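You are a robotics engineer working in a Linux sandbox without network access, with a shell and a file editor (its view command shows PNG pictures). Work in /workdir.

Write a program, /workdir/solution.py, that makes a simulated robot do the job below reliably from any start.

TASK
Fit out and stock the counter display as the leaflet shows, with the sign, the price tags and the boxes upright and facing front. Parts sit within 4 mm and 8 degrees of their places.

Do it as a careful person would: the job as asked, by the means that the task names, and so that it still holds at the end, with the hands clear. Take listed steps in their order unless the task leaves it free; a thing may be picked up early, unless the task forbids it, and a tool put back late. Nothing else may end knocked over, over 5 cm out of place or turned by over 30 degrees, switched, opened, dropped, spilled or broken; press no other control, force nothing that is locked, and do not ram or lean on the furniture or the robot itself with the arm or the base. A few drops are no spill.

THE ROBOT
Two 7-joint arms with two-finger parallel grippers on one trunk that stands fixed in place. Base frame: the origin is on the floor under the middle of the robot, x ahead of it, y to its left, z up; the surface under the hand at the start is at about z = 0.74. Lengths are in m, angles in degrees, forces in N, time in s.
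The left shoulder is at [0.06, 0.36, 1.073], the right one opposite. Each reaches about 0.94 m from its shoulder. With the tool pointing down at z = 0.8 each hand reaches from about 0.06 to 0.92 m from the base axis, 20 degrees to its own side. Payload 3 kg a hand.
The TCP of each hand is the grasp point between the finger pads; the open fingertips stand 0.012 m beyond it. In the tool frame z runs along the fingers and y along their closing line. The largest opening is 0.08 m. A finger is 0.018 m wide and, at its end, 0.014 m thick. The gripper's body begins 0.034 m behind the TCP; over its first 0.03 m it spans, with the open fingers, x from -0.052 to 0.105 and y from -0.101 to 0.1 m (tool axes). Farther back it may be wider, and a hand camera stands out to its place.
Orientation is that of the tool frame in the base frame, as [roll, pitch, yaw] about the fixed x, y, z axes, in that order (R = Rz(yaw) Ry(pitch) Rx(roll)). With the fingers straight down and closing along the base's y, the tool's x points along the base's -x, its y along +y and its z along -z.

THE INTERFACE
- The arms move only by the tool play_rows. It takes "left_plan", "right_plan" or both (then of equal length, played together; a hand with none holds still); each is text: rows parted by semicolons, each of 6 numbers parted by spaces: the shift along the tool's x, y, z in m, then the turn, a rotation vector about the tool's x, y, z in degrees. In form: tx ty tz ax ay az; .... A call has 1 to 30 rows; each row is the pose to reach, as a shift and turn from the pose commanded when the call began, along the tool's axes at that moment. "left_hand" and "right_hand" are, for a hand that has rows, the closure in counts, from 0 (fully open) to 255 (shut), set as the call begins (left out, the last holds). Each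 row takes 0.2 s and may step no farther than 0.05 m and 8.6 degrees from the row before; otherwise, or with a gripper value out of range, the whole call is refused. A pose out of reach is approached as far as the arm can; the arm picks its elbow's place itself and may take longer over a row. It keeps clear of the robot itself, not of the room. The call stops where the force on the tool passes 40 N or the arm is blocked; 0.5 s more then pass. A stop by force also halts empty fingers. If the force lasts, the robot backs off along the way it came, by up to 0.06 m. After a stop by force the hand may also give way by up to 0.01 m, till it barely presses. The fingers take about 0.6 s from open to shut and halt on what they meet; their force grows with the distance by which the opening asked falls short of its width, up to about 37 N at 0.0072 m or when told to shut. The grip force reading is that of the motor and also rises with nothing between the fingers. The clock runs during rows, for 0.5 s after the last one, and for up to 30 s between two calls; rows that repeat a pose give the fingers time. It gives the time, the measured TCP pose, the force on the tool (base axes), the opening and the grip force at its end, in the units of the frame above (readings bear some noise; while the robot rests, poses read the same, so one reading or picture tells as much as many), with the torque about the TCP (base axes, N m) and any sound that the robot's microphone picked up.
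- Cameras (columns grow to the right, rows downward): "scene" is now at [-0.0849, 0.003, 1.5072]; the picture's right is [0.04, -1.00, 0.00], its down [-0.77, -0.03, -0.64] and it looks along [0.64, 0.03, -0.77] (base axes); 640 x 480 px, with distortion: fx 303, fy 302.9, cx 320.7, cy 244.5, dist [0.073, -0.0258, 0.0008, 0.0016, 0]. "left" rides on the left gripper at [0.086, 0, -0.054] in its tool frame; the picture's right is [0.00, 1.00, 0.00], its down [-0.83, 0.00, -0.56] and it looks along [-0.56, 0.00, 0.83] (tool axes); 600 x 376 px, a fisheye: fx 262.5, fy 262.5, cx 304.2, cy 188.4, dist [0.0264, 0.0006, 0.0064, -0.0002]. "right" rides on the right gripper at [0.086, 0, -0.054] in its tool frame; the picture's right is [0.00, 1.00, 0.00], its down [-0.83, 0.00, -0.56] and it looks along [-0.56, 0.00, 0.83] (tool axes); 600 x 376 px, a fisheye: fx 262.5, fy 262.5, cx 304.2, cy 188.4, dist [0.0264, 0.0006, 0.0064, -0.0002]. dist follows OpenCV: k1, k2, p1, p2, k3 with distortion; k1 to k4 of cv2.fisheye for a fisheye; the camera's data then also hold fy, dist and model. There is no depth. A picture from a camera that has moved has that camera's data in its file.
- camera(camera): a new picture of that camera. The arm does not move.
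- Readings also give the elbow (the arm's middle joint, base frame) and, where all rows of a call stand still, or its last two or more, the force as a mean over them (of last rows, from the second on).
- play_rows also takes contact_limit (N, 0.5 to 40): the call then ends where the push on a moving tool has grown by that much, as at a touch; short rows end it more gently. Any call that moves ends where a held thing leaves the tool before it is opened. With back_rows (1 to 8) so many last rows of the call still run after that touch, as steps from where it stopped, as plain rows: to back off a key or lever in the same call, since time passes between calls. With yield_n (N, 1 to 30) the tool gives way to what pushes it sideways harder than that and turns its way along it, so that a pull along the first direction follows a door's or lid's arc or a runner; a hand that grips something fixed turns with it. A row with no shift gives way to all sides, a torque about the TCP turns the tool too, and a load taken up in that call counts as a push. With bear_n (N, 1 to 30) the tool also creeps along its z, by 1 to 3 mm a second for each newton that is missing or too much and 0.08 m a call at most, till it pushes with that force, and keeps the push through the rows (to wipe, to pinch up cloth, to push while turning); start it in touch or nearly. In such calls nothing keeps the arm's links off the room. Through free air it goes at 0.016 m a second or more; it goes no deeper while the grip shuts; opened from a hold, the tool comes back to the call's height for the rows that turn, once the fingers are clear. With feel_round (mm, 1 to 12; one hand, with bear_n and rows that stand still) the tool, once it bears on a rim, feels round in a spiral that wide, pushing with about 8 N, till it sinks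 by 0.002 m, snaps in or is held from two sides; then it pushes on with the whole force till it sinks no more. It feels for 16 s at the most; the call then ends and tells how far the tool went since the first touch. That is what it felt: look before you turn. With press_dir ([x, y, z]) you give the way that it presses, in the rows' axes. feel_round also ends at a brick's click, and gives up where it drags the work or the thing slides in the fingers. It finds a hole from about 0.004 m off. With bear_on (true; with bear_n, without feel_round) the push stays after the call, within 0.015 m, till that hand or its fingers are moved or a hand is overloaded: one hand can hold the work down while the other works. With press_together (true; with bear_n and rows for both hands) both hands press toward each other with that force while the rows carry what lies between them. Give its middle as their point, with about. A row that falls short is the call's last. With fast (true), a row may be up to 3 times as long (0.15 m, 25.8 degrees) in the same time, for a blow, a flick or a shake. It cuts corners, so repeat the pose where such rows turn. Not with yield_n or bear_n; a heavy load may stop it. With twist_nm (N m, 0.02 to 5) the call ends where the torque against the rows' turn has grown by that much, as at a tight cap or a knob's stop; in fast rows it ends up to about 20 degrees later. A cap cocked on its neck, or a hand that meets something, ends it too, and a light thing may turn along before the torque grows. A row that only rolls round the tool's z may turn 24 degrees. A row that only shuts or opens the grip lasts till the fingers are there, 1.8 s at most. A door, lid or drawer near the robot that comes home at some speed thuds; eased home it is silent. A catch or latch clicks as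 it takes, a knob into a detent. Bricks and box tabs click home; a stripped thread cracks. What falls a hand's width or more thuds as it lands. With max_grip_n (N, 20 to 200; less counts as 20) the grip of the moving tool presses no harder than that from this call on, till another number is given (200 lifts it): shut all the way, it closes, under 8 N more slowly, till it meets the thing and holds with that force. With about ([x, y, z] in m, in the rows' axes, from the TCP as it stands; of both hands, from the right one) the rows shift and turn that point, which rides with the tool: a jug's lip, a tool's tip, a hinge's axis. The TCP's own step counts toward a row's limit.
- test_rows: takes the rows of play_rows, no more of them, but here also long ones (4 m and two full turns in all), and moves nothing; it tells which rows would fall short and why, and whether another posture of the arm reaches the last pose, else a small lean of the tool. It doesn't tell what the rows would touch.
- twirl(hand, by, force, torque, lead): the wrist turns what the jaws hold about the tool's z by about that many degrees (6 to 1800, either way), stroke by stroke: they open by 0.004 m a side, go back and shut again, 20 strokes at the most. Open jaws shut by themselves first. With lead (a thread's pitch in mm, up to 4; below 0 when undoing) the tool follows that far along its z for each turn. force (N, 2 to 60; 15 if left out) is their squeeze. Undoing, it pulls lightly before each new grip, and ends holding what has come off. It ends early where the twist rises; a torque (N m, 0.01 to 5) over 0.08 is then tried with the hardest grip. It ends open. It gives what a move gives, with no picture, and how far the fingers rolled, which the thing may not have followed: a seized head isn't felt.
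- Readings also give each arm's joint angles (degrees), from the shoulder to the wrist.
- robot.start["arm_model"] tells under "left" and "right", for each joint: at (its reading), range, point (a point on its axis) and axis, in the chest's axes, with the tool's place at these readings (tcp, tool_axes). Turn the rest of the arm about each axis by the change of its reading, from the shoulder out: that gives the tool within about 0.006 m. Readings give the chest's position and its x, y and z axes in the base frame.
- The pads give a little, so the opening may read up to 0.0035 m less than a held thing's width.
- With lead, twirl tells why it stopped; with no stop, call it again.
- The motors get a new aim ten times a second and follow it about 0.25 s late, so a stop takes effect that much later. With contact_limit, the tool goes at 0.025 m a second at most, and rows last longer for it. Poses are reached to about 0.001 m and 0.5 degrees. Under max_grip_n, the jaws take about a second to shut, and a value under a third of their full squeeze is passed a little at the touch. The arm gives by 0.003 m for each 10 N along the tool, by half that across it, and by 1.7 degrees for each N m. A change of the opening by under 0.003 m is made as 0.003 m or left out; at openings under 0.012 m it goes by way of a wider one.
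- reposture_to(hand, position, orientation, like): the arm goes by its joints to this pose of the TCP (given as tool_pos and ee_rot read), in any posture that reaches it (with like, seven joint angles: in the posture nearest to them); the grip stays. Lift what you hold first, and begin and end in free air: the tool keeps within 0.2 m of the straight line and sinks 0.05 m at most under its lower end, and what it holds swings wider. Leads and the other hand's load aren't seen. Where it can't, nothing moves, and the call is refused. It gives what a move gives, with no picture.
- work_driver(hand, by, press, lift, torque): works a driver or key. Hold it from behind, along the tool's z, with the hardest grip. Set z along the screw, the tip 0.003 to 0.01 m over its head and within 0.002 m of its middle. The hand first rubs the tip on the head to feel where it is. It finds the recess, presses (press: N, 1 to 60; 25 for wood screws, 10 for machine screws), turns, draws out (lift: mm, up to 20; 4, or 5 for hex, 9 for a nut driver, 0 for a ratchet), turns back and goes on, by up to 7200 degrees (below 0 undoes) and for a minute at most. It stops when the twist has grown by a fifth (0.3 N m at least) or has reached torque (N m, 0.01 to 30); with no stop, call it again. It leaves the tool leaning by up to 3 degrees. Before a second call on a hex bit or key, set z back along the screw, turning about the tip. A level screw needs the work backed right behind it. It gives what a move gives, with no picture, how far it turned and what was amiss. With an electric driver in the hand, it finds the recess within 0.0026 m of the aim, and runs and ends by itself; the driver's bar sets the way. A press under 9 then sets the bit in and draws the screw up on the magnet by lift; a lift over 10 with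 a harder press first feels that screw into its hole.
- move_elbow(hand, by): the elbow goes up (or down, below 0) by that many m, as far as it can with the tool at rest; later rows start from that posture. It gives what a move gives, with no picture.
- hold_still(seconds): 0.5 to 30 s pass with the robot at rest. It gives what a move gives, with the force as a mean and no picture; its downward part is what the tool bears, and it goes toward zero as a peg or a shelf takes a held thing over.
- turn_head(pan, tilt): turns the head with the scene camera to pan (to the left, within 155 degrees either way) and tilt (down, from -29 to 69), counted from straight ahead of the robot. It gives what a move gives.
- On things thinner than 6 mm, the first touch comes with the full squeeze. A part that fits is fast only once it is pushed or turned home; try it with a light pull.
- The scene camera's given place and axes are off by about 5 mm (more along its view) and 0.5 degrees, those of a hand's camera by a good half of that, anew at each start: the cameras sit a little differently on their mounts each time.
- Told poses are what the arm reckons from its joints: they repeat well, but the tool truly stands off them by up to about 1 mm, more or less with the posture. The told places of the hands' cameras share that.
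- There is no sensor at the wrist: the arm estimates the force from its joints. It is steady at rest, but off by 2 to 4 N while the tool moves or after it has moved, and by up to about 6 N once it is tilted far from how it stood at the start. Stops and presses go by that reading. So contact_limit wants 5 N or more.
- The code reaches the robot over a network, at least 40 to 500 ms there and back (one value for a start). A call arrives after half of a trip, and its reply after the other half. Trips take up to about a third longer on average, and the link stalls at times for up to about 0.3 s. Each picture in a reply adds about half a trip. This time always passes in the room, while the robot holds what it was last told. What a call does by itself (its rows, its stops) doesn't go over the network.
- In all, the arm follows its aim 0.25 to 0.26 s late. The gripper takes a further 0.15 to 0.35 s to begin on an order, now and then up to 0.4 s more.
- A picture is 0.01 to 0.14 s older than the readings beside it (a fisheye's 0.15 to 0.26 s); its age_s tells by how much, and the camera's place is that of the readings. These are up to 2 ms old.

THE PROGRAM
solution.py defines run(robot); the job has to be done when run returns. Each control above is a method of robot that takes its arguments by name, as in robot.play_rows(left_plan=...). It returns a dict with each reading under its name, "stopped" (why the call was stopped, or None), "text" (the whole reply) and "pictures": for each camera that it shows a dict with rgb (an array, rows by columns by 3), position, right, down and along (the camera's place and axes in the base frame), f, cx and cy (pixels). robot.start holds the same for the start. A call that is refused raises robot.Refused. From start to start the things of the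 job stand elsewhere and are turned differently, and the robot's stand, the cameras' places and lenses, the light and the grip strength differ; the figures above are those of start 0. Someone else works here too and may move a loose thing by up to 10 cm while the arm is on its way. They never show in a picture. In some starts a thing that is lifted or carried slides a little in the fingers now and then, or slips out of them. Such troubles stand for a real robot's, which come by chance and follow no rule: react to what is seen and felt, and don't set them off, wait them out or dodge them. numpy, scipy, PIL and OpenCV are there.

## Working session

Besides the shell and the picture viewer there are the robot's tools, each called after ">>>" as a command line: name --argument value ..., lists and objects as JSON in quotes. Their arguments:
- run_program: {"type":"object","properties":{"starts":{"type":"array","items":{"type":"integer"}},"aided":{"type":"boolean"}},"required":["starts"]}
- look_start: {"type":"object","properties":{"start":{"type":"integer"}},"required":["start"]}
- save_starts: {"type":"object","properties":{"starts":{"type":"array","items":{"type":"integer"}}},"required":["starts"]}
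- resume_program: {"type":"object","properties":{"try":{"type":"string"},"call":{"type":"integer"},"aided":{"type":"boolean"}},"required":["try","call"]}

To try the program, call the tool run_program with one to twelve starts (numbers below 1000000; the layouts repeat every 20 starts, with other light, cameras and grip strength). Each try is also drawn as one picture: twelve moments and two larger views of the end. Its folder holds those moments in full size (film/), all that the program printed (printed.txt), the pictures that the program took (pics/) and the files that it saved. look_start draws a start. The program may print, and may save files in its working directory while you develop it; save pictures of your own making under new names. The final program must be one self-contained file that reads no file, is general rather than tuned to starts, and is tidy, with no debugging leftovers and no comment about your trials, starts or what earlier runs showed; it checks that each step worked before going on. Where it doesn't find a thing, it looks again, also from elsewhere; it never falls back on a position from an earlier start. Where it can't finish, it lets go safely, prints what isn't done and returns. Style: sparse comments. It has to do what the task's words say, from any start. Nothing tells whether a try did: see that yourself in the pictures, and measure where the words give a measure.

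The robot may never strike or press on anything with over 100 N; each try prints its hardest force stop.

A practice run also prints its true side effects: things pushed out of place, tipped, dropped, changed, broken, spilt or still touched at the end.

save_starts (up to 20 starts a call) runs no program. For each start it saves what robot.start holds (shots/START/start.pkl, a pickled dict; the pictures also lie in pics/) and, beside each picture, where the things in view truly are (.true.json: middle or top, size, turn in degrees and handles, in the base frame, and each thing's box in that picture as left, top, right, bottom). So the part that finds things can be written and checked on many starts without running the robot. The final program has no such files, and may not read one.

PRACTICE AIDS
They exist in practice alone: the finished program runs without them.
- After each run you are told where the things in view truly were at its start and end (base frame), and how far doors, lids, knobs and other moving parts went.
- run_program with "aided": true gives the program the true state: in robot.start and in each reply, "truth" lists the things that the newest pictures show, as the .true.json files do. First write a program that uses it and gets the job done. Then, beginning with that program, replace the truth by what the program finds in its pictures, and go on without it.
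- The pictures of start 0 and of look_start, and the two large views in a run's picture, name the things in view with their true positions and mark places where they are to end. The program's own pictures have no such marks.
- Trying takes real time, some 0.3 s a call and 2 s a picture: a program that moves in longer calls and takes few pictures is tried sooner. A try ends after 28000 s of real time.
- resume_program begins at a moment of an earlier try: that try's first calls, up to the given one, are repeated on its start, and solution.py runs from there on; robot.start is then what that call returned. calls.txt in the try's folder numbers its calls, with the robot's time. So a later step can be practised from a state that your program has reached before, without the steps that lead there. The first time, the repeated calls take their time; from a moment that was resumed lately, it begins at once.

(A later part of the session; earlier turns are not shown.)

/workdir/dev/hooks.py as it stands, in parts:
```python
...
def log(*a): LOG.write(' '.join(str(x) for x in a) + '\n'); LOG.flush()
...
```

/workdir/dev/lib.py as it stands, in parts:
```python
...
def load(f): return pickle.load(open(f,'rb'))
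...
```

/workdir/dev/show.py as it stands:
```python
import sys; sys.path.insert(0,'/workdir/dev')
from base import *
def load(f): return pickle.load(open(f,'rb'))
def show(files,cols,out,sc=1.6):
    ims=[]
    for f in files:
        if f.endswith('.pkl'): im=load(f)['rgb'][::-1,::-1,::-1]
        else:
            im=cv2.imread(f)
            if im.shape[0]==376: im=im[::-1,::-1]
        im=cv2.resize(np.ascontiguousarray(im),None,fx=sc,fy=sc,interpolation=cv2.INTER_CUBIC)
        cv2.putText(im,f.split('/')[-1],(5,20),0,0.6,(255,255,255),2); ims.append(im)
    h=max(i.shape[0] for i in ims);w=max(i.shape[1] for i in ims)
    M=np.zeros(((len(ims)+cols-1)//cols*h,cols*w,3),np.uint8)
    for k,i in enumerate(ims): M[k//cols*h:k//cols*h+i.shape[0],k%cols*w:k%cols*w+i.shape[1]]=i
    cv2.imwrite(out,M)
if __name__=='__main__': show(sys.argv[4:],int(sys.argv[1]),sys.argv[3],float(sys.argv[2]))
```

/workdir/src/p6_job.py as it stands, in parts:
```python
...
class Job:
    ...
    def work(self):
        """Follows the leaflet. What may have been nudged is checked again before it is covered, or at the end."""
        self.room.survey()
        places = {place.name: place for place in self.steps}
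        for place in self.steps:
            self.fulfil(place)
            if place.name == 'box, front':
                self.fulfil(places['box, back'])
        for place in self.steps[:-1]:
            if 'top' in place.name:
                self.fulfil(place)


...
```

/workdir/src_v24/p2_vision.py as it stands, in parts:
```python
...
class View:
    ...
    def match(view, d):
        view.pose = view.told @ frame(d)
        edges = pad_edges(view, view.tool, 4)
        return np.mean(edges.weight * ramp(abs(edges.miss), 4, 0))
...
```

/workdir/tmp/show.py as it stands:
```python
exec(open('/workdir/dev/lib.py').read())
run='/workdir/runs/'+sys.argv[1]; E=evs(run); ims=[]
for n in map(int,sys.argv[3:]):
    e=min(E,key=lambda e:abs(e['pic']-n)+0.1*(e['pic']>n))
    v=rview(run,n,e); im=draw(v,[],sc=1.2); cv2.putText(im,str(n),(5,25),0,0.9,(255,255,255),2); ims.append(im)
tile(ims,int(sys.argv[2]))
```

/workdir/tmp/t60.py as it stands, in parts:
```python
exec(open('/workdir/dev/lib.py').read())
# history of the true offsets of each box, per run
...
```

```bash
cd /workdir && cat > tmp/t70.py <<'EOF'
import sys
exec(open('/workdir/dev/lib.py').read())
E,R=load('/workdir/runs/054_start250/ev.pkl')
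for r in R:
    if 329<=r[0]<=336:
        print(r[0], r[1], {k:(v if 'plan' not in k else v.split(';')[-1]) for k,v in r[2].items()})
        print('    ', r[3]['text'][:700].replace('\n',' | '))
g=[e for e in E if e['what']=='grasp' and e['place']=='box, front'][0]
G=g['grasp']; print(G[4].round(4), G[5].round(4), G[7], G[8])
EOF
python3 tmp/t70.py; grep -c STOP runs/05[0-4]_*/log.txt | grep -v ':0'; grep STOP runs/05[0-4]_*/log.txt | grep -v 'left the tool' | cut -c1-200
```

```text
330 play_rows {'left_plan': ' -0.00138 -0.00190 0.00026 0.00222 0.16779 0.52795'}
     t: 616.8 | left_tool_pos: [0.6634, 0.1603, 0.9627] | left_ee_rot: [-179.8, 0.2, 86.8] | left_ft_force: [-0.1, -1.2, -3.5] | left_mean force: [-0.28, -1.19, -3.05] | left_torque: [0.27, 0.1, 0.0] | left_opening: 0.0448 | left_grasp_force: 31.6 | left_joint angles: [11.5, 21.6, 7.4, 105.8, -3.1, 52.8, -72.9] | left_elbow: [0.2469, 0.311, 1.3369] | right_tool_pos: [0.3198, -0.6201, 1.15] | right_ee_rot: [179.8, 0.3, -179.7] | right_ft_force: [-0.1, -0.7, 2.4] | right_mean force: [-0.11, -0.46, 2.54] | right_torque: [0.28, -0.08, 0.0] | right_opening: 0.0801 | right_grasp_force: 0.0 | right_joint angles: [-45.4, -34.8, 0.2, 140.2, 0.4, 74.5, -45.7] | right_elbow: [-0.0191, -0.2801, 1.3791] | left joints allow a turn about the tool's
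331 play_rows {'left_plan': ' 0.00010 0.00014 -0.00005 -0.10086 0.06590 -0.37192'}
     t: 618.0 | left_tool_pos: [0.6633, 0.1604, 0.9627] | left_ee_rot: [-179.8, 0.1, 87.3] | left_ft_force: [-0.1, -1.3, -2.6] | left_mean force: [-0.09, -1.27, -2.73] | left_torque: [0.19, -0.06, 0.21] | left_opening: 0.0448 | left_grasp_force: 32.0 | left_joint angles: [11.6, 21.6, 7.3, 105.8, -3.1, 52.9, -72.4] | left_elbow: [0.2469, 0.311, 1.3369] | right_tool_pos: [0.3198, -0.6201, 1.15] | right_ee_rot: [179.8, 0.3, -179.7] | right_ft_force: [-0.1, -0.3, 2.7] | right_mean force: [-0.13, -0.44, 2.57] | right_torque: [0.23, -0.05, -0.01] | right_opening: 0.0801 | right_grasp_force: 0.0 | right_joint angles: [-45.4, -34.8, 0.1, 140.2, 0.4, 74.5, -45.7] | right_elbow: [-0.0191, -0.2801, 1.3791] | left joints allow a turn about the t
332 play_rows {'contact_limit': 7, 'left_plan': ' 0.00015 0.00052 0.08045 -0.09952 -0.03279 0.12834'}
     t: 623.1 | left_tool_pos: [0.6645, 0.1607, 0.8821] | left_ee_rot: [179.7, 0.0, 87.3] | left_ft_force: [0.0, 0.9, -1.6] | left_torque: [0.02, 0.07, 0.25] | left_opening: 0.0448 | left_grasp_force: 31.9 | left_joint angles: [14.1, 28.7, 4.5, 108.0, -3.2, 43.2, -72.3] | left_elbow: [0.2759, 0.2992, 1.311] | right_tool_pos: [0.3198, -0.62, 1.15] | right_ee_rot: [179.8, 0.3, -179.7] | right_ft_force: [0.0, -0.2, 1.7] | right_torque: [0.17, -0.07, 0.03] | right_opening: 0.0801 | right_grasp_force: 0.1 | right_joint angles: [-45.4, -34.8, 0.1, 140.2, 0.4, 74.5, -45.7] | right_elbow: [-0.0191, -0.2801, 1.3791] | left joints allow a turn about the tool's z of: [170.0, -220.0] | chest position: [-0.0, -0.0001, 1.073] | chest axes: [[1.0, 
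333 play_rows {'left_hand': 80, 'left_plan': ' -0.00000 -0.00000 0.00000 0.00000 -0.00000 -0.00000'}
     t: 624.2 | left_tool_pos: [0.6646, 0.1607, 0.8821] | left_ee_rot: [179.7, 0.0, 87.3] | left_ft_force: [0.2, 0.3, -1.1] | left_mean force: [-0.4, 0.9, -0.56] | left_torque: [-0.12, 0.14, 0.08] | left_opening: 0.0549 | left_grasp_force: 0.1 | left_joint angles: [14.1, 28.7, 4.5, 108.0, -3.2, 43.2, -72.3] | left_elbow: [0.275, 0.2991, 1.3108] | right_tool_pos: [0.3198, -0.6201, 1.15] | right_ee_rot: [179.8, 0.3, -179.7] | right_ft_force: [1.0, 0.9, 2.1] | right_mean force: [-0.05, -0.17, 1.63] | right_torque: [0.1, 0.03, 0.05] | right_opening: 0.0801 | right_grasp_force: 0.2 | right_joint angles: [-45.4, -34.8, 0.1, 140.2, 0.4, 74.5, -45.7] | right_elbow: [-0.0191, -0.2801, 1.3791] | left joints allow a turn about the tool's z of: 
334 play_rows {'left_plan': ' 0.00000 -0.00000 -0.03500 0.00000 -0.00000 -0.00000'}
     t: 626.2 | left_tool_pos: [0.6642, 0.1606, 0.9171] | left_ee_rot: [179.7, 0.0, 87.3] | left_ft_force: [0.2, -1.3, -1.7] | left_mean force: [0.02, -1.2, -1.58] | left_torque: [0.11, -0.03, -0.2] | left_opening: 0.0518 | left_grasp_force: 0.1 | left_joint angles: [13.8, 25.3, 4.9, 107.6, -2.9, 46.9, -72.5] | left_elbow: [0.2609, 0.303, 1.3241] | right_tool_pos: [0.3197, -0.6201, 1.15] | right_ee_rot: [179.8, 0.3, -179.7] | right_ft_force: [0.9, 0.9, 2.3] | right_mean force: [0.99, 0.88, 2.22] | right_torque: [0.08, 0.0, 0.06] | right_opening: 0.0801 | right_grasp_force: 0.1 | right_joint angles: [-45.4, -34.8, 0.1, 140.2, 0.4, 74.5, -45.7] | right_elbow: [-0.0191, -0.2801, 1.3791] | left joints allow a turn about the tool's z of: 
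335 play_rows {'left_plan': ' -0.03943 -0.10068 -0.07672 0.30000 0.00011 -0.04283'}
     t: 628.7 | left_tool_pos: [0.5613, 0.126, 0.9939] | left_ee_rot: [180.0, 0.1, 87.4] | left_ft_force: [0.9, 0.3, -1.8] | left_mean force: [0.77, 0.18, -1.59] | left_torque: [-0.19, 0.24, 0.13] | left_opening: 0.0518 | left_grasp_force: 0.0 | left_joint angles: [16.5, 6.0, 8.7, 123.1, -1.1, 50.9, -66.8] | left_elbow: [0.1661, 0.3161, 1.379] | right_tool_pos: [0.3197, -0.6201, 1.15] | right_ee_rot: [179.8, 0.3, -179.7] | right_ft_force: [0.1, -0.2, 2.0] | right_mean force: [-0.09, -0.16, 2.04] | right_torque: [0.26, -0.08, 0.02] | right_opening: 0.0801 | right_grasp_force: 0.0 | right_joint angles: [-45.4, -34.9, 0.1, 140.3, 0.4, 74.5, -45.7] | right_elbow: [-0.0191, -0.2801, 1.3791] | left joints allow a turn about the tool's z of
336 play_rows {'left_hand': 0, 'left_plan': ' 0.00000 0.00000 0.00000 0.00000 0.00000 0.00000'}
     t: 630.9 | left_tool_pos: [0.5613, 0.126, 0.9939] | left_ee_rot: [180.0, 0.1, 87.4] | left_ft_force: [0.9, 0.4, -1.8] | left_mean force: [0.89, 0.34, -1.82] | left_torque: [-0.19, 0.22, 0.13] | left_opening: 0.0798 | left_grasp_force: 0.0 | left_joint angles: [16.5, 6.0, 8.7, 123.1, -1.1, 50.9, -66.8] | left_elbow: [0.1661, 0.3161, 1.379] | right_tool_pos: [0.3197, -0.6201, 1.15] | right_ee_rot: [179.8, 0.3, -179.7] | right_ft_force: [-0.2, 0.0, 1.9] | right_mean force: [-0.03, -0.21, 2.15] | right_torque: [0.22, -0.13, 0.02] | right_opening: 0.0801 | right_grasp_force: 0.0 | right_joint angles: [-45.4, -34.8, 0.1, 140.2, 0.4, 74.5, -45.7] | right_elbow: [-0.0191, -0.2801, 1.3791] | left joints allow a turn about the tool's z of
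[[-1.    0.    0.   -0.03]
 [ 0.    1.    0.    0.  ]
 [-0.    0.   -1.    0.02]
 [ 0.    0.    0.    1.  ]] [[-1.    0.    0.   -0.03]
 [ 0.    1.    0.    0.  ]
 [-0.    0.   -1.    0.02]
 [ 0.    0.    0.    1.  ]] 0.061 0.055
runs/051_start232/log.txt:1
runs/052_start159/log.txt:1
runs/052_start168/log.txt:1
runs/052_start242/log.txt:1
runs/054_start249/log.txt:1
runs/054_start250/log.txt:1
runs/054_start267/log.txt:1
runs/054_start274/log.txt:1
runs/054_start287/log.txt:1
runs/054_start250/log.txt:   #333 STOP stopped in row 1 (left hand): the force on the tool passed its limit at 40 N (the readings are from after the stop); the commanded pose is now the measured one
```

```bash
cd /workdir && awk '/green roll, top/{f=1} f{print} /red roll, back/{exit}' runs/054_start249/log.txt | grep -v '#.*reposture\|hold_still' | cut -c1-170; python3 tmp/show.py 054_start249 3 106 107 108 109 110 111 114 115 119
```

```text
green roll, top: r c6.9 s86 cam+1 ln-6 rl-1 rel[0 -0] t=1099
  pre p104 #497 sup0.85 [-0.9 0.1 -0.1 0.0 0.2 0.0] e0.97 
  near p105 #503 sup0.93 [0.5 0.4 -0.2 -0.0 0.0 -0.1] e0.96 
  gripped p106 #509 op42.8 F[-0.2 -0.3 -1.6]  d[-0.0 -0.0 0.0 -0.0 -0.0 0.0]
  slide p107 #511 m0.33 [-0.2 -1.6 3.1]
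  watch p107 #511 op42.8 F[0.8 -0.9 -1.3]  d[-0.0 -0.0 0.0 -0.0 -0.0 0.0]
  slide p108 #513 m0.04 [-0.1 -0.4 0.3]
  watch p108 #513 op42.9 F[1.4 -0.4 -0.6]  d[-0.0 -0.0 0.0 -0.0 -0.0 0.0]
  sight p108 #513 sup0.63/468 [-0.7 -0.9 -0.4 -0.0]
  down p108 #517 short22.8 F[0.8 -1.5 -1.2] stopped in row 17 (right hand) q[13 36 11 91 -1 52 -68]
  shown p109 #521 sup0.23 [10.1 -0.0 -11.4 0.0 4.7 -0.0] e0.07 
  slide p110 #524 m0.06 [-0.1 -0.9 0.3]
  watch p110 #524 op42.9 F[0.4 -0.5 -0.7]  d[-0.0 -0.0 0.0 -0.0 -0.0 0.0]
  sight p110 #524 sup0.63/476 [-0.8 -0.9 -0.3 0.0]
  down p110 #528 short21.1 F[1.3 -1.7 -3.7] stopped in row 17 (right hand) q[12 37 12 91 -2 51 -68]
  shown p111 #532 sup0.24 [-6.4 -0.0 -32.6 -0.0 7.8 -0.0] e0.16 
  slide p112 #535 m0.06 [-0.0 -0.3 0.1]
  watch p112 #535 op42.8 F[0.3 -1.2 -1.4]  d[-0.0 -0.0 0.0 -0.0 -0.0 0.0]
  sight p112 #535 sup0.56/414 [-0.3 -0.5 -0.3 0.0]
  down p112 #539 short17.1 F[0.4 -0.8 -1.5] stopped in row 19 (right hand) q[12 37 12 91 -2 51 -67]
  note p112 #539 CARRY <run_path>.Setback: it does not go into its place
  slide p113 #542 m0.06 [0.3 1.1 0.1]
  watch p113 #542 op42.8 F[0.1 -1.8 -3.3]  d[-0.0 -0.0 0.0 -0.0 -0.0 0.0]
  down p113 #547 short11.2 F[2.2 0.1 -0.2] stopped in row 21 (right hand) q[-1 70 23 53 -16 65 -168]
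  shown p114 #552 sup0.24 [-6.3 -0.0 -32.9 -0.0 7.5 -0.0] e0.16 
  down p114 #559 short11.6 F[1.9 -0.7 3.1] stopped in row 20 (right hand) q[-1 70 23 53 -16 65 -167]
  note p114 #561 SETBACK it does not go into its place
  pre p115 #565 sup0.11 [2.8 0.6 0.0 0.0 -0.0 0.5] e0.35 
  again p116 #567 sup0.20 [-1.2 16.5 -0.2 0.0 -0.2 -2.4] e0.25 
  note p117 #569 scan green roll [ 0.72 -0.2   0.77]
green roll, top: r c6.0 s65 cam+1 ln-6 rl0 rel[0 0] t=1304
  pre p118 #571 sup0.62 [1.5 -2.4 0.1 -0.0 0.3 3.1] e0.56 
  again p119 #573 sup0.84 [7.9 -1.9 5.9 0.2 6.2 2.7] e0.83 
green roll, top: r c6.6 s75 cam+1 ln-11 rl0 rel[0 0] t=1317
  pre p120 #575 sup0.90 [0.3 -0.3 -0.2 0.0 -0.0 0.0] e1.00 
  near p121 #581 sup0.85 [0.3 0.7 -0.1 -0.0 -0.0 0.3] e0.98 
  gripped p122 #587 op42.8 F[1.4 -0.8 -1.4]  d[0.0 0.0 0.0 -0.0 -0.0 0.0]
  slide p123 #589 m0.94 [0.0 0.0 0.0]
  watch p123 #589 op42.8 F[1.9 -1.4 -3.9]  d[0.0 0.0 0.0 -0.0 -0.0 0.0]
  slide p124 #592 m0.85 [-0.0 -0.2 0.3]
  watch p124 #592 op42.8 F[1.7 0.8 0.2]  d[0.0 0.0 0.0 -0.0 -0.0 0.0]
  sight p124 #592 sup0.76/601 [-0.5 -0.7 -0.3 0.1]
  down p124 #596 short0.3 F[2.6 -2.3 1.8]  q[12 38 12 93 4 46 -72]
  post p125 #601 sup0.61 [0.5 -1.1 -0.1 -0.0 -0.3 -1.0] e0.87 
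  note p125 #601 off [0.6 -1.0 -0.1 -0.0 -0.3 -1.0] 
red roll, back: l c5.8 s70 cam+1 ln-2 rl28 rel[-6 10] t=1379
```

View /workdir/tmp/a.png

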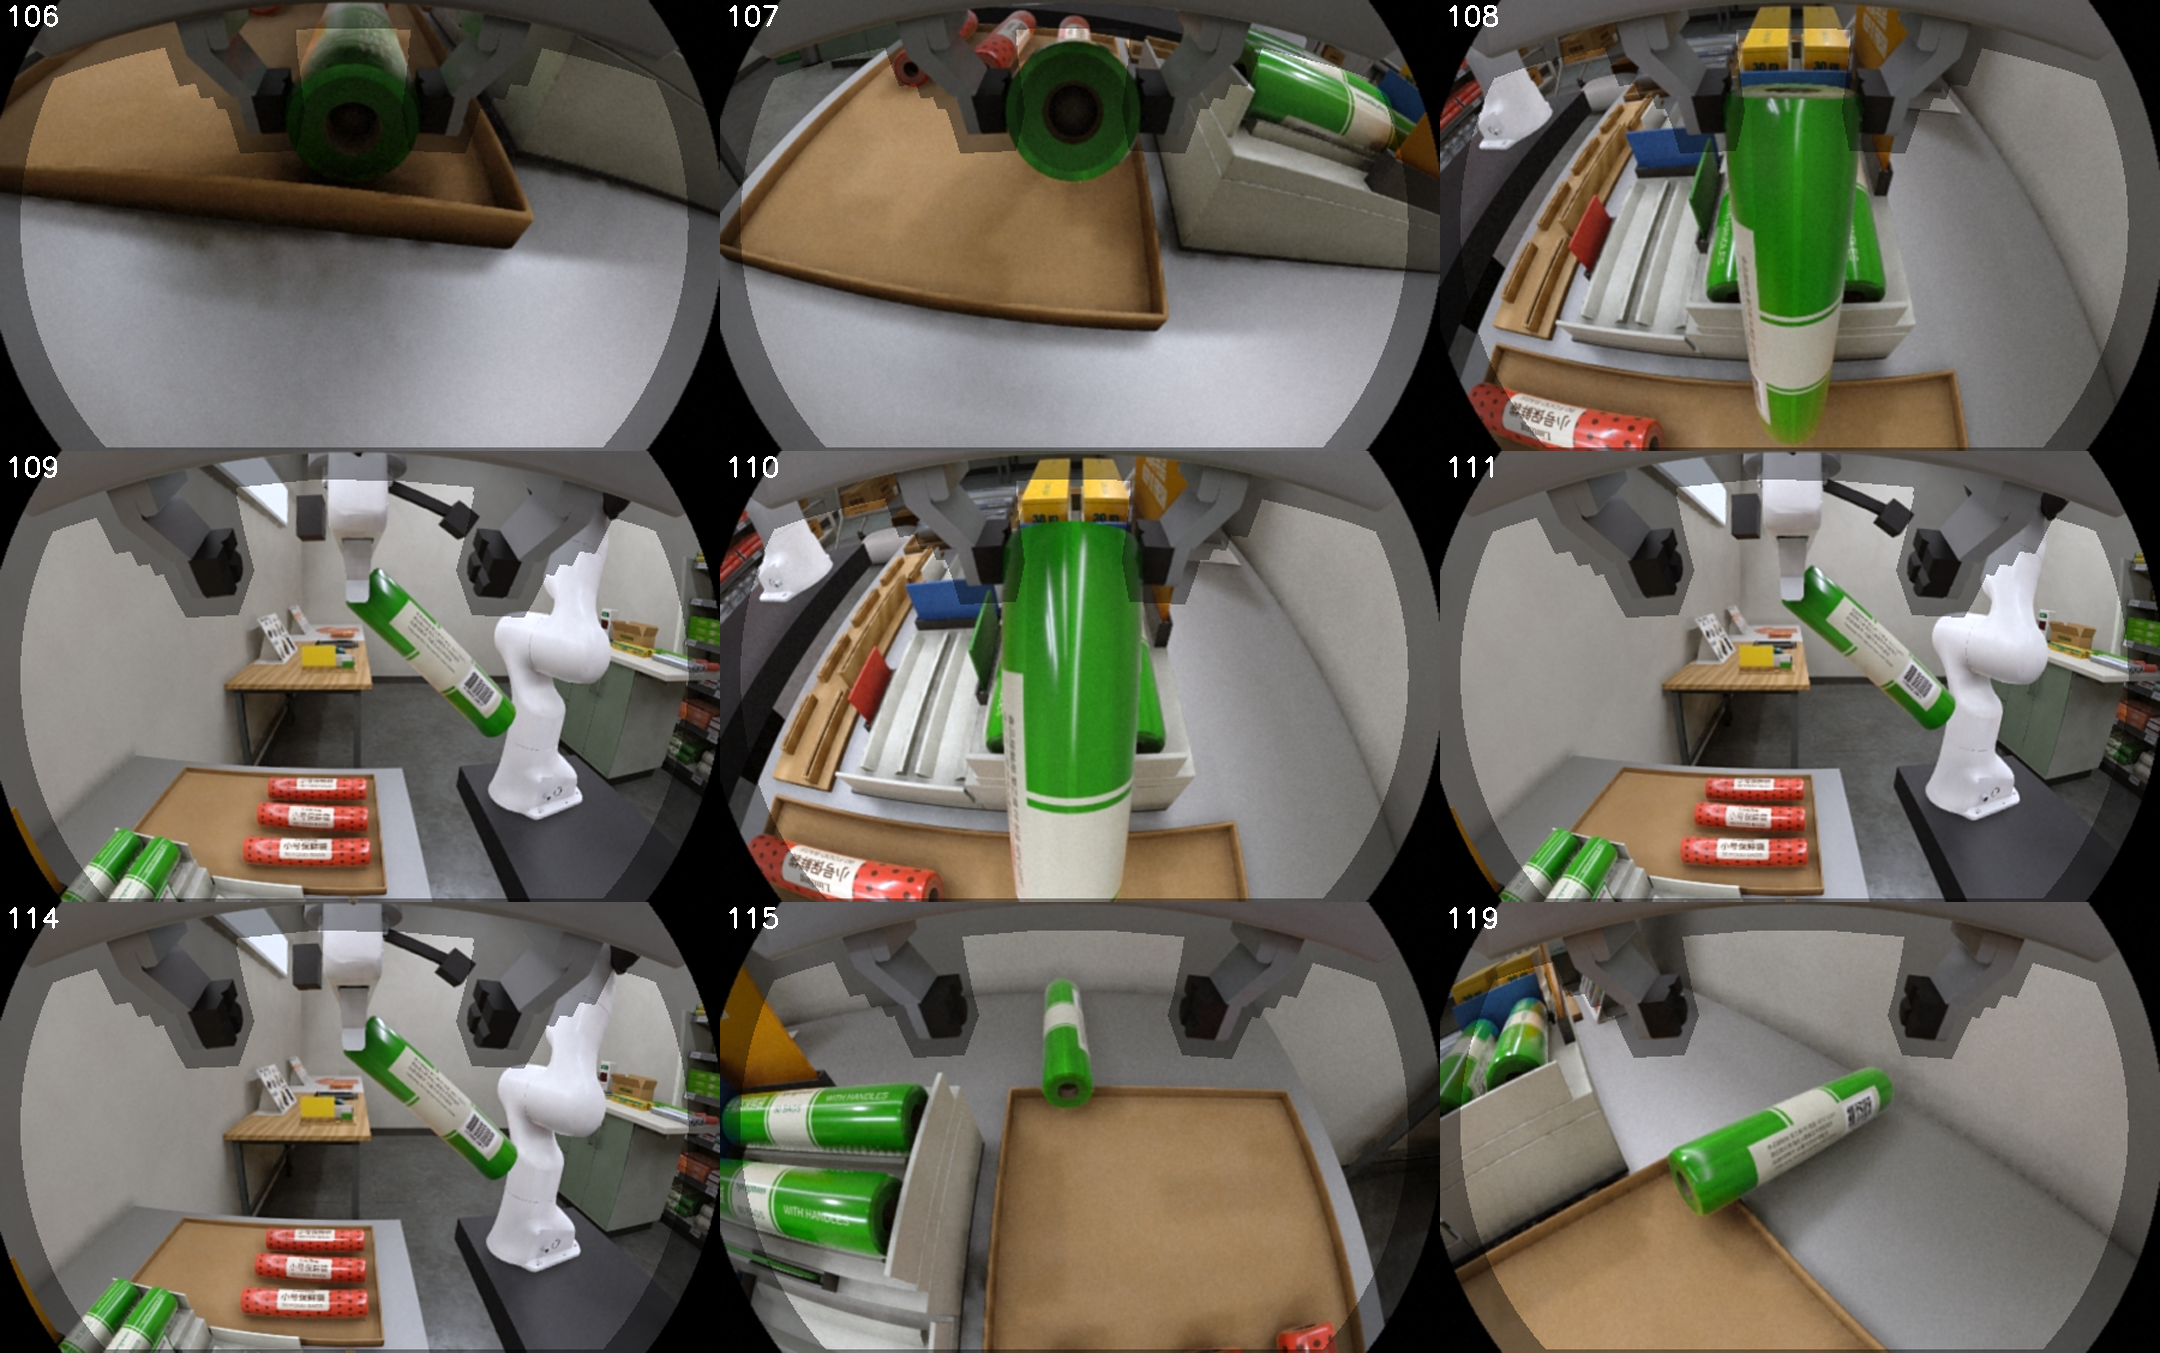

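```bash
cd /workdir && cat > tmp/t71.py <<'EOF'
import sys,glob,re
exec(open('/workdir/dev/lib.py').read())
rows=[]
for run in sorted(glob.glob('/workdir/runs/0[45][0-9]_*')):
    try: L=open(run+'/log.txt').read().split('\n'); E,R=load(run+'/ev.pkl')
    except Exception: continue
    if not any(l.startswith('FINAL') for l in L): continue
    RR={r[0]:r[3] for r in R}
    cur=None
    for l in L:
        m=re.match(r'(\w+) roll, (\w+): (\w) c([\d.]+) s(-?\d+) cam(..) ln(-?\d+) rl(-?\d+)',l)
        if re.match(r'\S',l) and not m: cur=None
        if m: cur=dict(run=run[-13:],kind=m[1],where=m[2],hand=m[3],cost=float(m[4]),s=int(m[5]),cam=int(m[6]),ln=int(m[7]),rl=int(m[8]),m=[],p=[],short=[]); continue
        if cur is None: continue
        m=re.match(r'  gripped p\d+ #(\d+)',l)
        if m:
            c=int(m[1])-1; cur['F']=RR[c][('left' if cur['hand']=='l' else 'right')+'_grasp_force']; rows.append(cur)
        m=re.match(r'  slide p\d+ #\d+ m(-?[\d.]+) \[(\S+) (\S+) (\S+)\]',l)
        if m: cur['m'].append(float(m[1])); cur['p'].append(float(m[4]))
        m=re.match(r'  down p\d+ #\d+ short([\d.]+)',l)
        if m: cur['short'].append(float(m[1]))
pickle.dump(rows,open('/workdir/tmp/rolls.pkl','wb'))
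print(len(rows))
for k in ('green','red','silver'):
    rs=[r for r in rows if r['kind']==k and r['m']]
    print(k,len(rs))
    for lo,hi in ((0,1),(1,1.5),(1.5,2),(2,2.25),(2.25,2.5),(2.5,2.75),(2.75,3),(3,3.25),(3.25,3.5),(3.5,4),(4,9)):
        b=[r for r in rs if lo<=abs(r['s'])/r['F']<hi]
        if b: print('  ',lo,hi,len(b),'lowmatch first',sum(r['m'][0]<0.6 for r in b),'any',sum(min(r['m'][:2])<0.6 for r in b),'pitch>3',sum(max(map(abs,r['p'][:2]))>3 for r in b),'short>6',sum(bool(r['short']) and r['short'][0]>6 for r in b))
for r in rows:
    if r['m'] and (r['m'][0]<0.6 or (r['short'] and r['short'][0]>6)): print(r['run'],r['kind'],r['where'],r['hand'],'s',r['s'],'cam',r['cam'],'ln',r['ln'],'rl',r['rl'],'F',r['F'],'%.2f'%(abs(r['s'])/r['F']),r['m'][:3],r['p'][:2],r['short'])
EOF
python3 tmp/t71.py
```

```text
752
green 269
   0 1 31 lowmatch first 0 any 4 pitch>3 0 short>6 0
   1 1.5 112 lowmatch first 1 any 17 pitch>3 3 short>6 0
   1.5 2 67 lowmatch first 5 any 14 pitch>3 4 short>6 0
   2 2.25 18 lowmatch first 8 any 9 pitch>3 0 short>6 0
   2.25 2.5 11 lowmatch first 0 any 2 pitch>3 0 short>6 0
   2.5 2.75 8 lowmatch first 3 any 5 pitch>3 2 short>6 1
   2.75 3 3 lowmatch first 0 any 0 pitch>3 0 short>6 0
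   3 3.25 8 lowmatch first 1 any 3 pitch>3 2 short>6 0
   3.25 3.5 4 lowmatch first 2 any 2 pitch>3 2 short>6 0
   3.5 4 5 lowmatch first 5 any 5 pitch>3 4 short>6 0
   4 9 2 lowmatch first 2 any 2 pitch>3 0 short>6 0
red 242
   0 1 53 lowmatch first 0 any 0 pitch>3 1 short>6 0
   1 1.5 52 lowmatch first 0 any 0 pitch>3 3 short>6 0
   1.5 2 73 lowmatch first 0 any 1 pitch>3 4 short>6 0
   2 2.25 21 lowmatch first 0 any 0 pitch>3 0 short>6 0
   2.25 2.5 14 lowmatch first 0 any 1 pitch>3 1 short>6 0
   2.5 2.75 14 lowmatch first 0 any 0 pitch>3 1 short>6 0
   2.75 3 2 lowmatch first 0 any 0 pitch>3 0 short>6 0
   3 3.25 5 lowmatch first 0 any 0 pitch>3 1 short>6 0
   3.25 3.5 2 lowmatch first 1 any 1 pitch>3 1 short>6 0
   3.5 4 6 lowmatch first 0 any 0 pitch>3 0 short>6 0
silver 241
   0 1 66 lowmatch first 0 any 4 pitch>3 3 short>6 0
   1 1.5 63 lowmatch first 0 any 0 pitch>3 3 short>6 0
   1.5 2 66 lowmatch first 0 any 0 pitch>3 3 short>6 0
   2 2.25 13 lowmatch first 0 any 0 pitch>3 2 short>6 0
   2.25 2.5 18 lowmatch first 0 any 0 pitch>3 1 short>6 0
   2.5 2.75 9 lowmatch first 0 any 0 pitch>3 3 short>6 1
   2.75 3 6 lowmatch first 1 any 2 pitch>3 3 short>6 1
/041_start131 green front r s 50 cam 1 ln 0 rl -1 F 44.0 1.14 [0.49, 0.46] [0.2, -0.0] [0.7]
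/041_start134 green top r s 86 cam 1 ln -8 rl 0 F 40.8 2.11 [0.36, 0.44] [-0.1, -0.0] [0.9]
/041_start140 silver back l s -55 cam -1 ln 11 rl 32 F 20.0 2.75 [0.48, 0.71, 0.76] [-3.2, 1.7] [7.7, 2.4]
/046_start154 green top r s 86 cam 1 ln -9 rl 1 F 43.2 1.99 [0.44, 0.43] [-0.6, -0.8] [1.1]
/046_start160 green back l s 67 cam 1 ln 12 rl -31 F 40.6 1.65 [0.53, 0.6] [0.0, 4.5] [0.7]
/047_start168 green front r s -76 cam -1 ln 0 rl 41 F 19.6 3.88 [0.21, 0.35] [12.2, 4.9] [0.7]
/047_start168 green top l s -86 cam -1 ln 5 rl 32 F 19.3 4.46 [0.22] [1.4] []
/047_start174 green top r s 86 cam 1 ln -8 rl 0 F 40.7 2.11 [0.45, 0.45] [0.0, -0.1] [0.7]
/047_start180 green back l s 67 cam 1 ln 13 rl -29 F 40.5 1.65 [0.44, 0.29] [0.0, 7.6] [1.1]
/047_start187 green top l s -72 cam -1 ln 0 rl 31 F 21.4 3.36 [0.58, 0.53] [-0.0, 6.2] [0.8]
/047_start187 red top l s -76 cam -1 ln 1 rl 8 F 22.3 3.41 [0.53, 0.63] [-0.9, -1.4] [0.9]
/047_start188 green top r s -86 cam -1 ln 6 rl 35 F 41.3 2.08 [0.39, 0.41] [-0.1, -0.1] [0.3]
/047_start194 green top r s 86 cam 1 ln -9 rl 0 F 21.3 4.04 [0.42, 0.38] [1.6, 2.1] [0.8]
/047_start208 green top l s -86 cam -1 ln 5 rl 32 F 42.6 2.02 [0.44, 0.4] [-0.1, 0.0] [0.8]
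/050_start228 green front r s -75 cam -1 ln 0 rl 42 F 43.1 1.74 [0.54, 0.62] [0.0, -0.1] [0.4]
/050_start228 green top l s -86 cam -1 ln 5 rl 31 F 42.6 2.02 [0.47, 0.46] [-0.1, -0.1] [0.3]
/050_start234 green top r s 86 cam 1 ln -8 rl 0 F 25.5 3.37 [0.32, 0.15] [5.3, 3.2] [0.9]
/051_start247 green front r s -77 cam -1 ln 3 rl 4 F 42.5 1.81 [0.55, 0.59] [-0.3, 0.0] [1.2]
/051_start248 green top l s -86 cam -1 ln 6 rl 31 F 32.6 2.64 [0.45, 0.46] [0.0, 0.0] [0.3]
/051_start254 green top r s 86 cam 1 ln -8 rl 1 F 33.5 2.57 [0.39, 0.37] [0.0, 0.0] [0.7]
/052_start114 green top r s 86 cam 1 ln -8 rl 0 F 28.5 3.02 [0.32, 0.28] [1.9, 5.4] [1.2]
/052_start168 green front r s -71 cam -1 ln 0 rl 42 F 19.5 3.64 [0.46, 0.23] [6.1, -2.0] [1.0]
/052_start168 green top l s -71 cam -1 ln 6 rl 31 F 20.1 3.53 [0.34, 0.33] [12.2, 10.8] [1.0]
/054_start249 green top r s 86 cam 1 ln -6 rl -1 F 32.5 2.65 [0.33, 0.04, 0.06] [3.1, 0.3] [22.8, 21.1, 17.1, 11.2, 11.6]
/054_start267 green top r s -70 cam -1 ln 0 rl 11 F 34.7 2.02 [0.59, 0.57] [-0.1, -0.1] [1.1]
/054_start268 green top l s -86 cam -1 ln 5 rl 31 F 42.1 2.04 [0.51, 0.5] [-0.0, -0.1] [0.7]
/054_start274 green top r s 86 cam 1 ln -8 rl -3 F 42.8 2.01 [0.32, 0.43] [-0.3, -0.1] [1.1]
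/054_start288 green front r s -74 cam -1 ln 0 rl 39 F 20.8 3.56 [0.52, 0.52] [0.0, 1.4] [0.6]
/054_start288 green top l s -75 cam -1 ln 4 rl 32 F 20.2 3.71 [0.26, 0.25] [3.1, 0.5] [0.9]
/054_start288 silver back l s -55 cam -1 ln 13 rl 33 F 21.5 2.56 [0.68, 0.73, 0.87] [4.2, 2.7] [11.3, 0.8]
```

```bash
cd /workdir && cat dev/lib.py; cat tmp/t62.py | head -50
```

```text
import sys,pickle,glob,time
for f in sorted(glob.glob('/workdir/src/p*.py')): exec(compile(open(f).read(),f,'exec'))
np.set_printoptions(precision=2,suppress=True,linewidth=170)
def load(f): return pickle.load(open(f,'rb'))
def tpose(t): return shift(*t['centre'])@turn('z',t['yaw'])
def tool_of(st,h): return frame(st[h+'_tool_pos'],Rotation.from_euler('xyz',st[h+'_ee_rot'],degrees=True).as_matrix())
def hand_of(name): return 'right' if name in('red','green','dr0','dr1','dr2','rackr') else 'left'
def dview(n,name,mounts=None):
    p=load(f'/workdir/data/{n}/{name}.pkl')
    if name=='scene': return View(p)
    h=hand_of(name); return View(p,mounts[h] if mounts else np.eye(4),None,h,p['state'][h+'_opening'])
KN={'header sign':SIGN,'shelf divider':DIVIDER,'mini cling film box':BOX,'mini cling film roll':SILVER,'snack bag roll':RED,**{c+' price tag':k for c,k in TAGS.items()}}
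def truth(n): return load(f'/workdir/data/{n}/start.pkl')['truth']
def tdisp(TT):
    t=[t for t in TT if t['name']=='counter display'][0]; T=tpose(t); T[2,3]=TABLE; return T
def draw(v,solids,blockers=(),sc=2,creases=(0,1,2),flip=True,col=(0,0,255),im=None):
    if im is None:
        im=(np.clip(v.rgb*(0.6+0.4*v.usable[...,None])*190,0,255)).astype(np.uint8)[:,:,::-1]
        im=cv2.resize(im,None,fx=sc,fy=sc,interpolation=cv2.INTER_CUBIC)
    for s in solids:
        P=outline(s,v.eye,creases)[0]
        if len(P):
            for u in (v.project(P[~hidden(P,v.eye,blockers)])+0.5)*sc-0.5:
                if abs(u).max()<5000: cv2.circle(im,(int(round(u[0])),int(round(u[1]))),1,col,-1)
    return np.ascontiguousarray(im[::-1,::-1]) if flip and v.fisheye else im
def tile(ims,cols,out='/workdir/tmp/a.png'):
    h=max(i.shape[0] for i in ims);w=max(i.shape[1] for i in ims)
    M=np.zeros(((len(ims)+cols-1)//cols*h,cols*w,3),np.uint8)
    for k,i in enumerate(ims): M[k//cols*h:k//cols*h+i.shape[0],k%cols*w:k%cols*w+i.shape[1]]=i
    cv2.imwrite(out,M)
def crop(v,solids,P,w=60,h=40,sc=5,more=()):
    im=draw(v,solids,sc=sc,flip=False); im=draw(v,more,sc=sc,flip=False,col=(0,255,0),im=im); u=v.project(np.array([P]))[0]*sc
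    im=np.pad(im,((900,900),(900,900),(0,0))); x,y=int(u[0])+900,int(u[1])+900
    return np.ascontiguousarray(im[y-h*sc:y+h*sc,x-w*sc:x+w*sc][::-1,::-1])
def rview(run,n,ev=None):
    p=load(f'{run}/p{n:03d}.pkl'); p['rgb']=cv2.imdecode(p['png'],1); h=p['camera']
    if h=='scene': return View(p)
    st=p['state']
    if h+'_tool_pos' not in st: st=[r for r in load(f'{run}/ev.pkl')[1] if r[0]<=ev['call']][-1][3]
    return View(p,ev['mounts'][h] if ev else np.eye(4),ev['whites'].get(h) if ev else None,h,st[h+'_opening'])
KINDS={k.name:k for k in [DIVIDER,SIGN,BOX,GREEN,RED,SILVER,*TAGS.values()]}
def evs(run): return load(f'{run}/ev.pkl')[0]
NAMES = {'sign': 'header sign', 'divider': 'shelf divider', 'box': 'mini cling film box', 'silver roll': 'mini cling film roll', 'red roll': 'snack bag roll'}
def true_of(e,pose,lim=0.02):
    name=NAMES.get(e['kind'],e['kind'].replace(' tag',' price tag'))
    c=[t for t in e['truth'] or [] if t['name']==name and norm(np.array(t['centre'])-pose[:3,3])<lim]
    return c[0] if c else None
def world(e,skip=True):
    ths=[Thing(KINDS[k],p) for i,(k,p) in enumerate(e['things']) if not(skip and i==e.get('index'))]
    return placed(e['display'],DISPLAY)+[t.solid for t in ths]
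RUNS=sorted(glob.glob('/workdir/runs/01[01]_*'))
import os
def rawview(run,n,mounts,whites,R,call):
    p=load(f"{run}/p{n:03d}.pkl"); p['rgb']=cv2.imdecode(p['png'],1); h=p['camera']; st=p['state']
    if h=='scene': return View(p)
    if h+'_tool_pos' not in st: st=[r for r in R if r[0]<=call][-1][3]
    v=View(p,mounts[h],whites.get(h),h,st[h+'_opening']); v.reading=tool_of(st,h); return v
def recal(run,E,R):
    if not os.path.exists(run+'/recal.pkl'):
        e=E[0]; vs=[rawview(run,n,{h:np.eye(4) for h in HANDS},e['whites'],R,3) for n in range(2,8)]
        f,m=calibrate(vs,e['fit'][0],[Thing(KINDS[k],p).solid for k,p in e['things']]); pickle.dump((f.pose,m),open(run+'/recal.pkl','wb'))
    return load(run+'/recal.pkl')
def each(whats,form=None,runs=None):
    for run in runs or RUNS:
        E,R=load(run+'/ev.pkl'); old=run.split('/')[-1]<'012'
        if old: disp,mounts=recal(run,E,R)
        for e in E:
            if e['what'] in whats and (form is None or KINDS[e['kind']].form in form):
                if old: e['mounts'],e['display']=mounts,disp
                e['run']=run; e['R']=R; e['E']=E
                yield e,rawview(run,e['pic'],e['mounts'],e['whites'],R,e['call'])
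import sys
part=int(sys.argv[1]); sys.argv=sys.argv[:1]
exec(open('/workdir/tmp/t61.py').read())
cases=[(0.745,0.04,0),(0.745,0.09,0),(0.755,0.07,0),(0.745,0.05,-7),(0.765,0.05,0),(0.765,0.1,0),(0.741,0.135,2),(0.723,0.112,-8),(0.699,-0.027,1),(0.78,0.12,0)]
for x,y,yaw in cases[part::2]:
    job=setup('050_start227',7,x,y,yaw,max(y-0.135,-0.11),0.03,22)
    for place in job.steps:
        if place.name=='green roll, back': break
        force(job,place)
    print(x,y,yaw,end=' '); t0=time.time(); r=show(job,place); print('      %.0f s'%(time.time()-t0))
    if r and differ(r[1],job.room.display@place.pose,1,1):
        r[0].thing.pose=r[1]; print('      then',end=' '); show(job,place)
    sys.stdout.flush()
```

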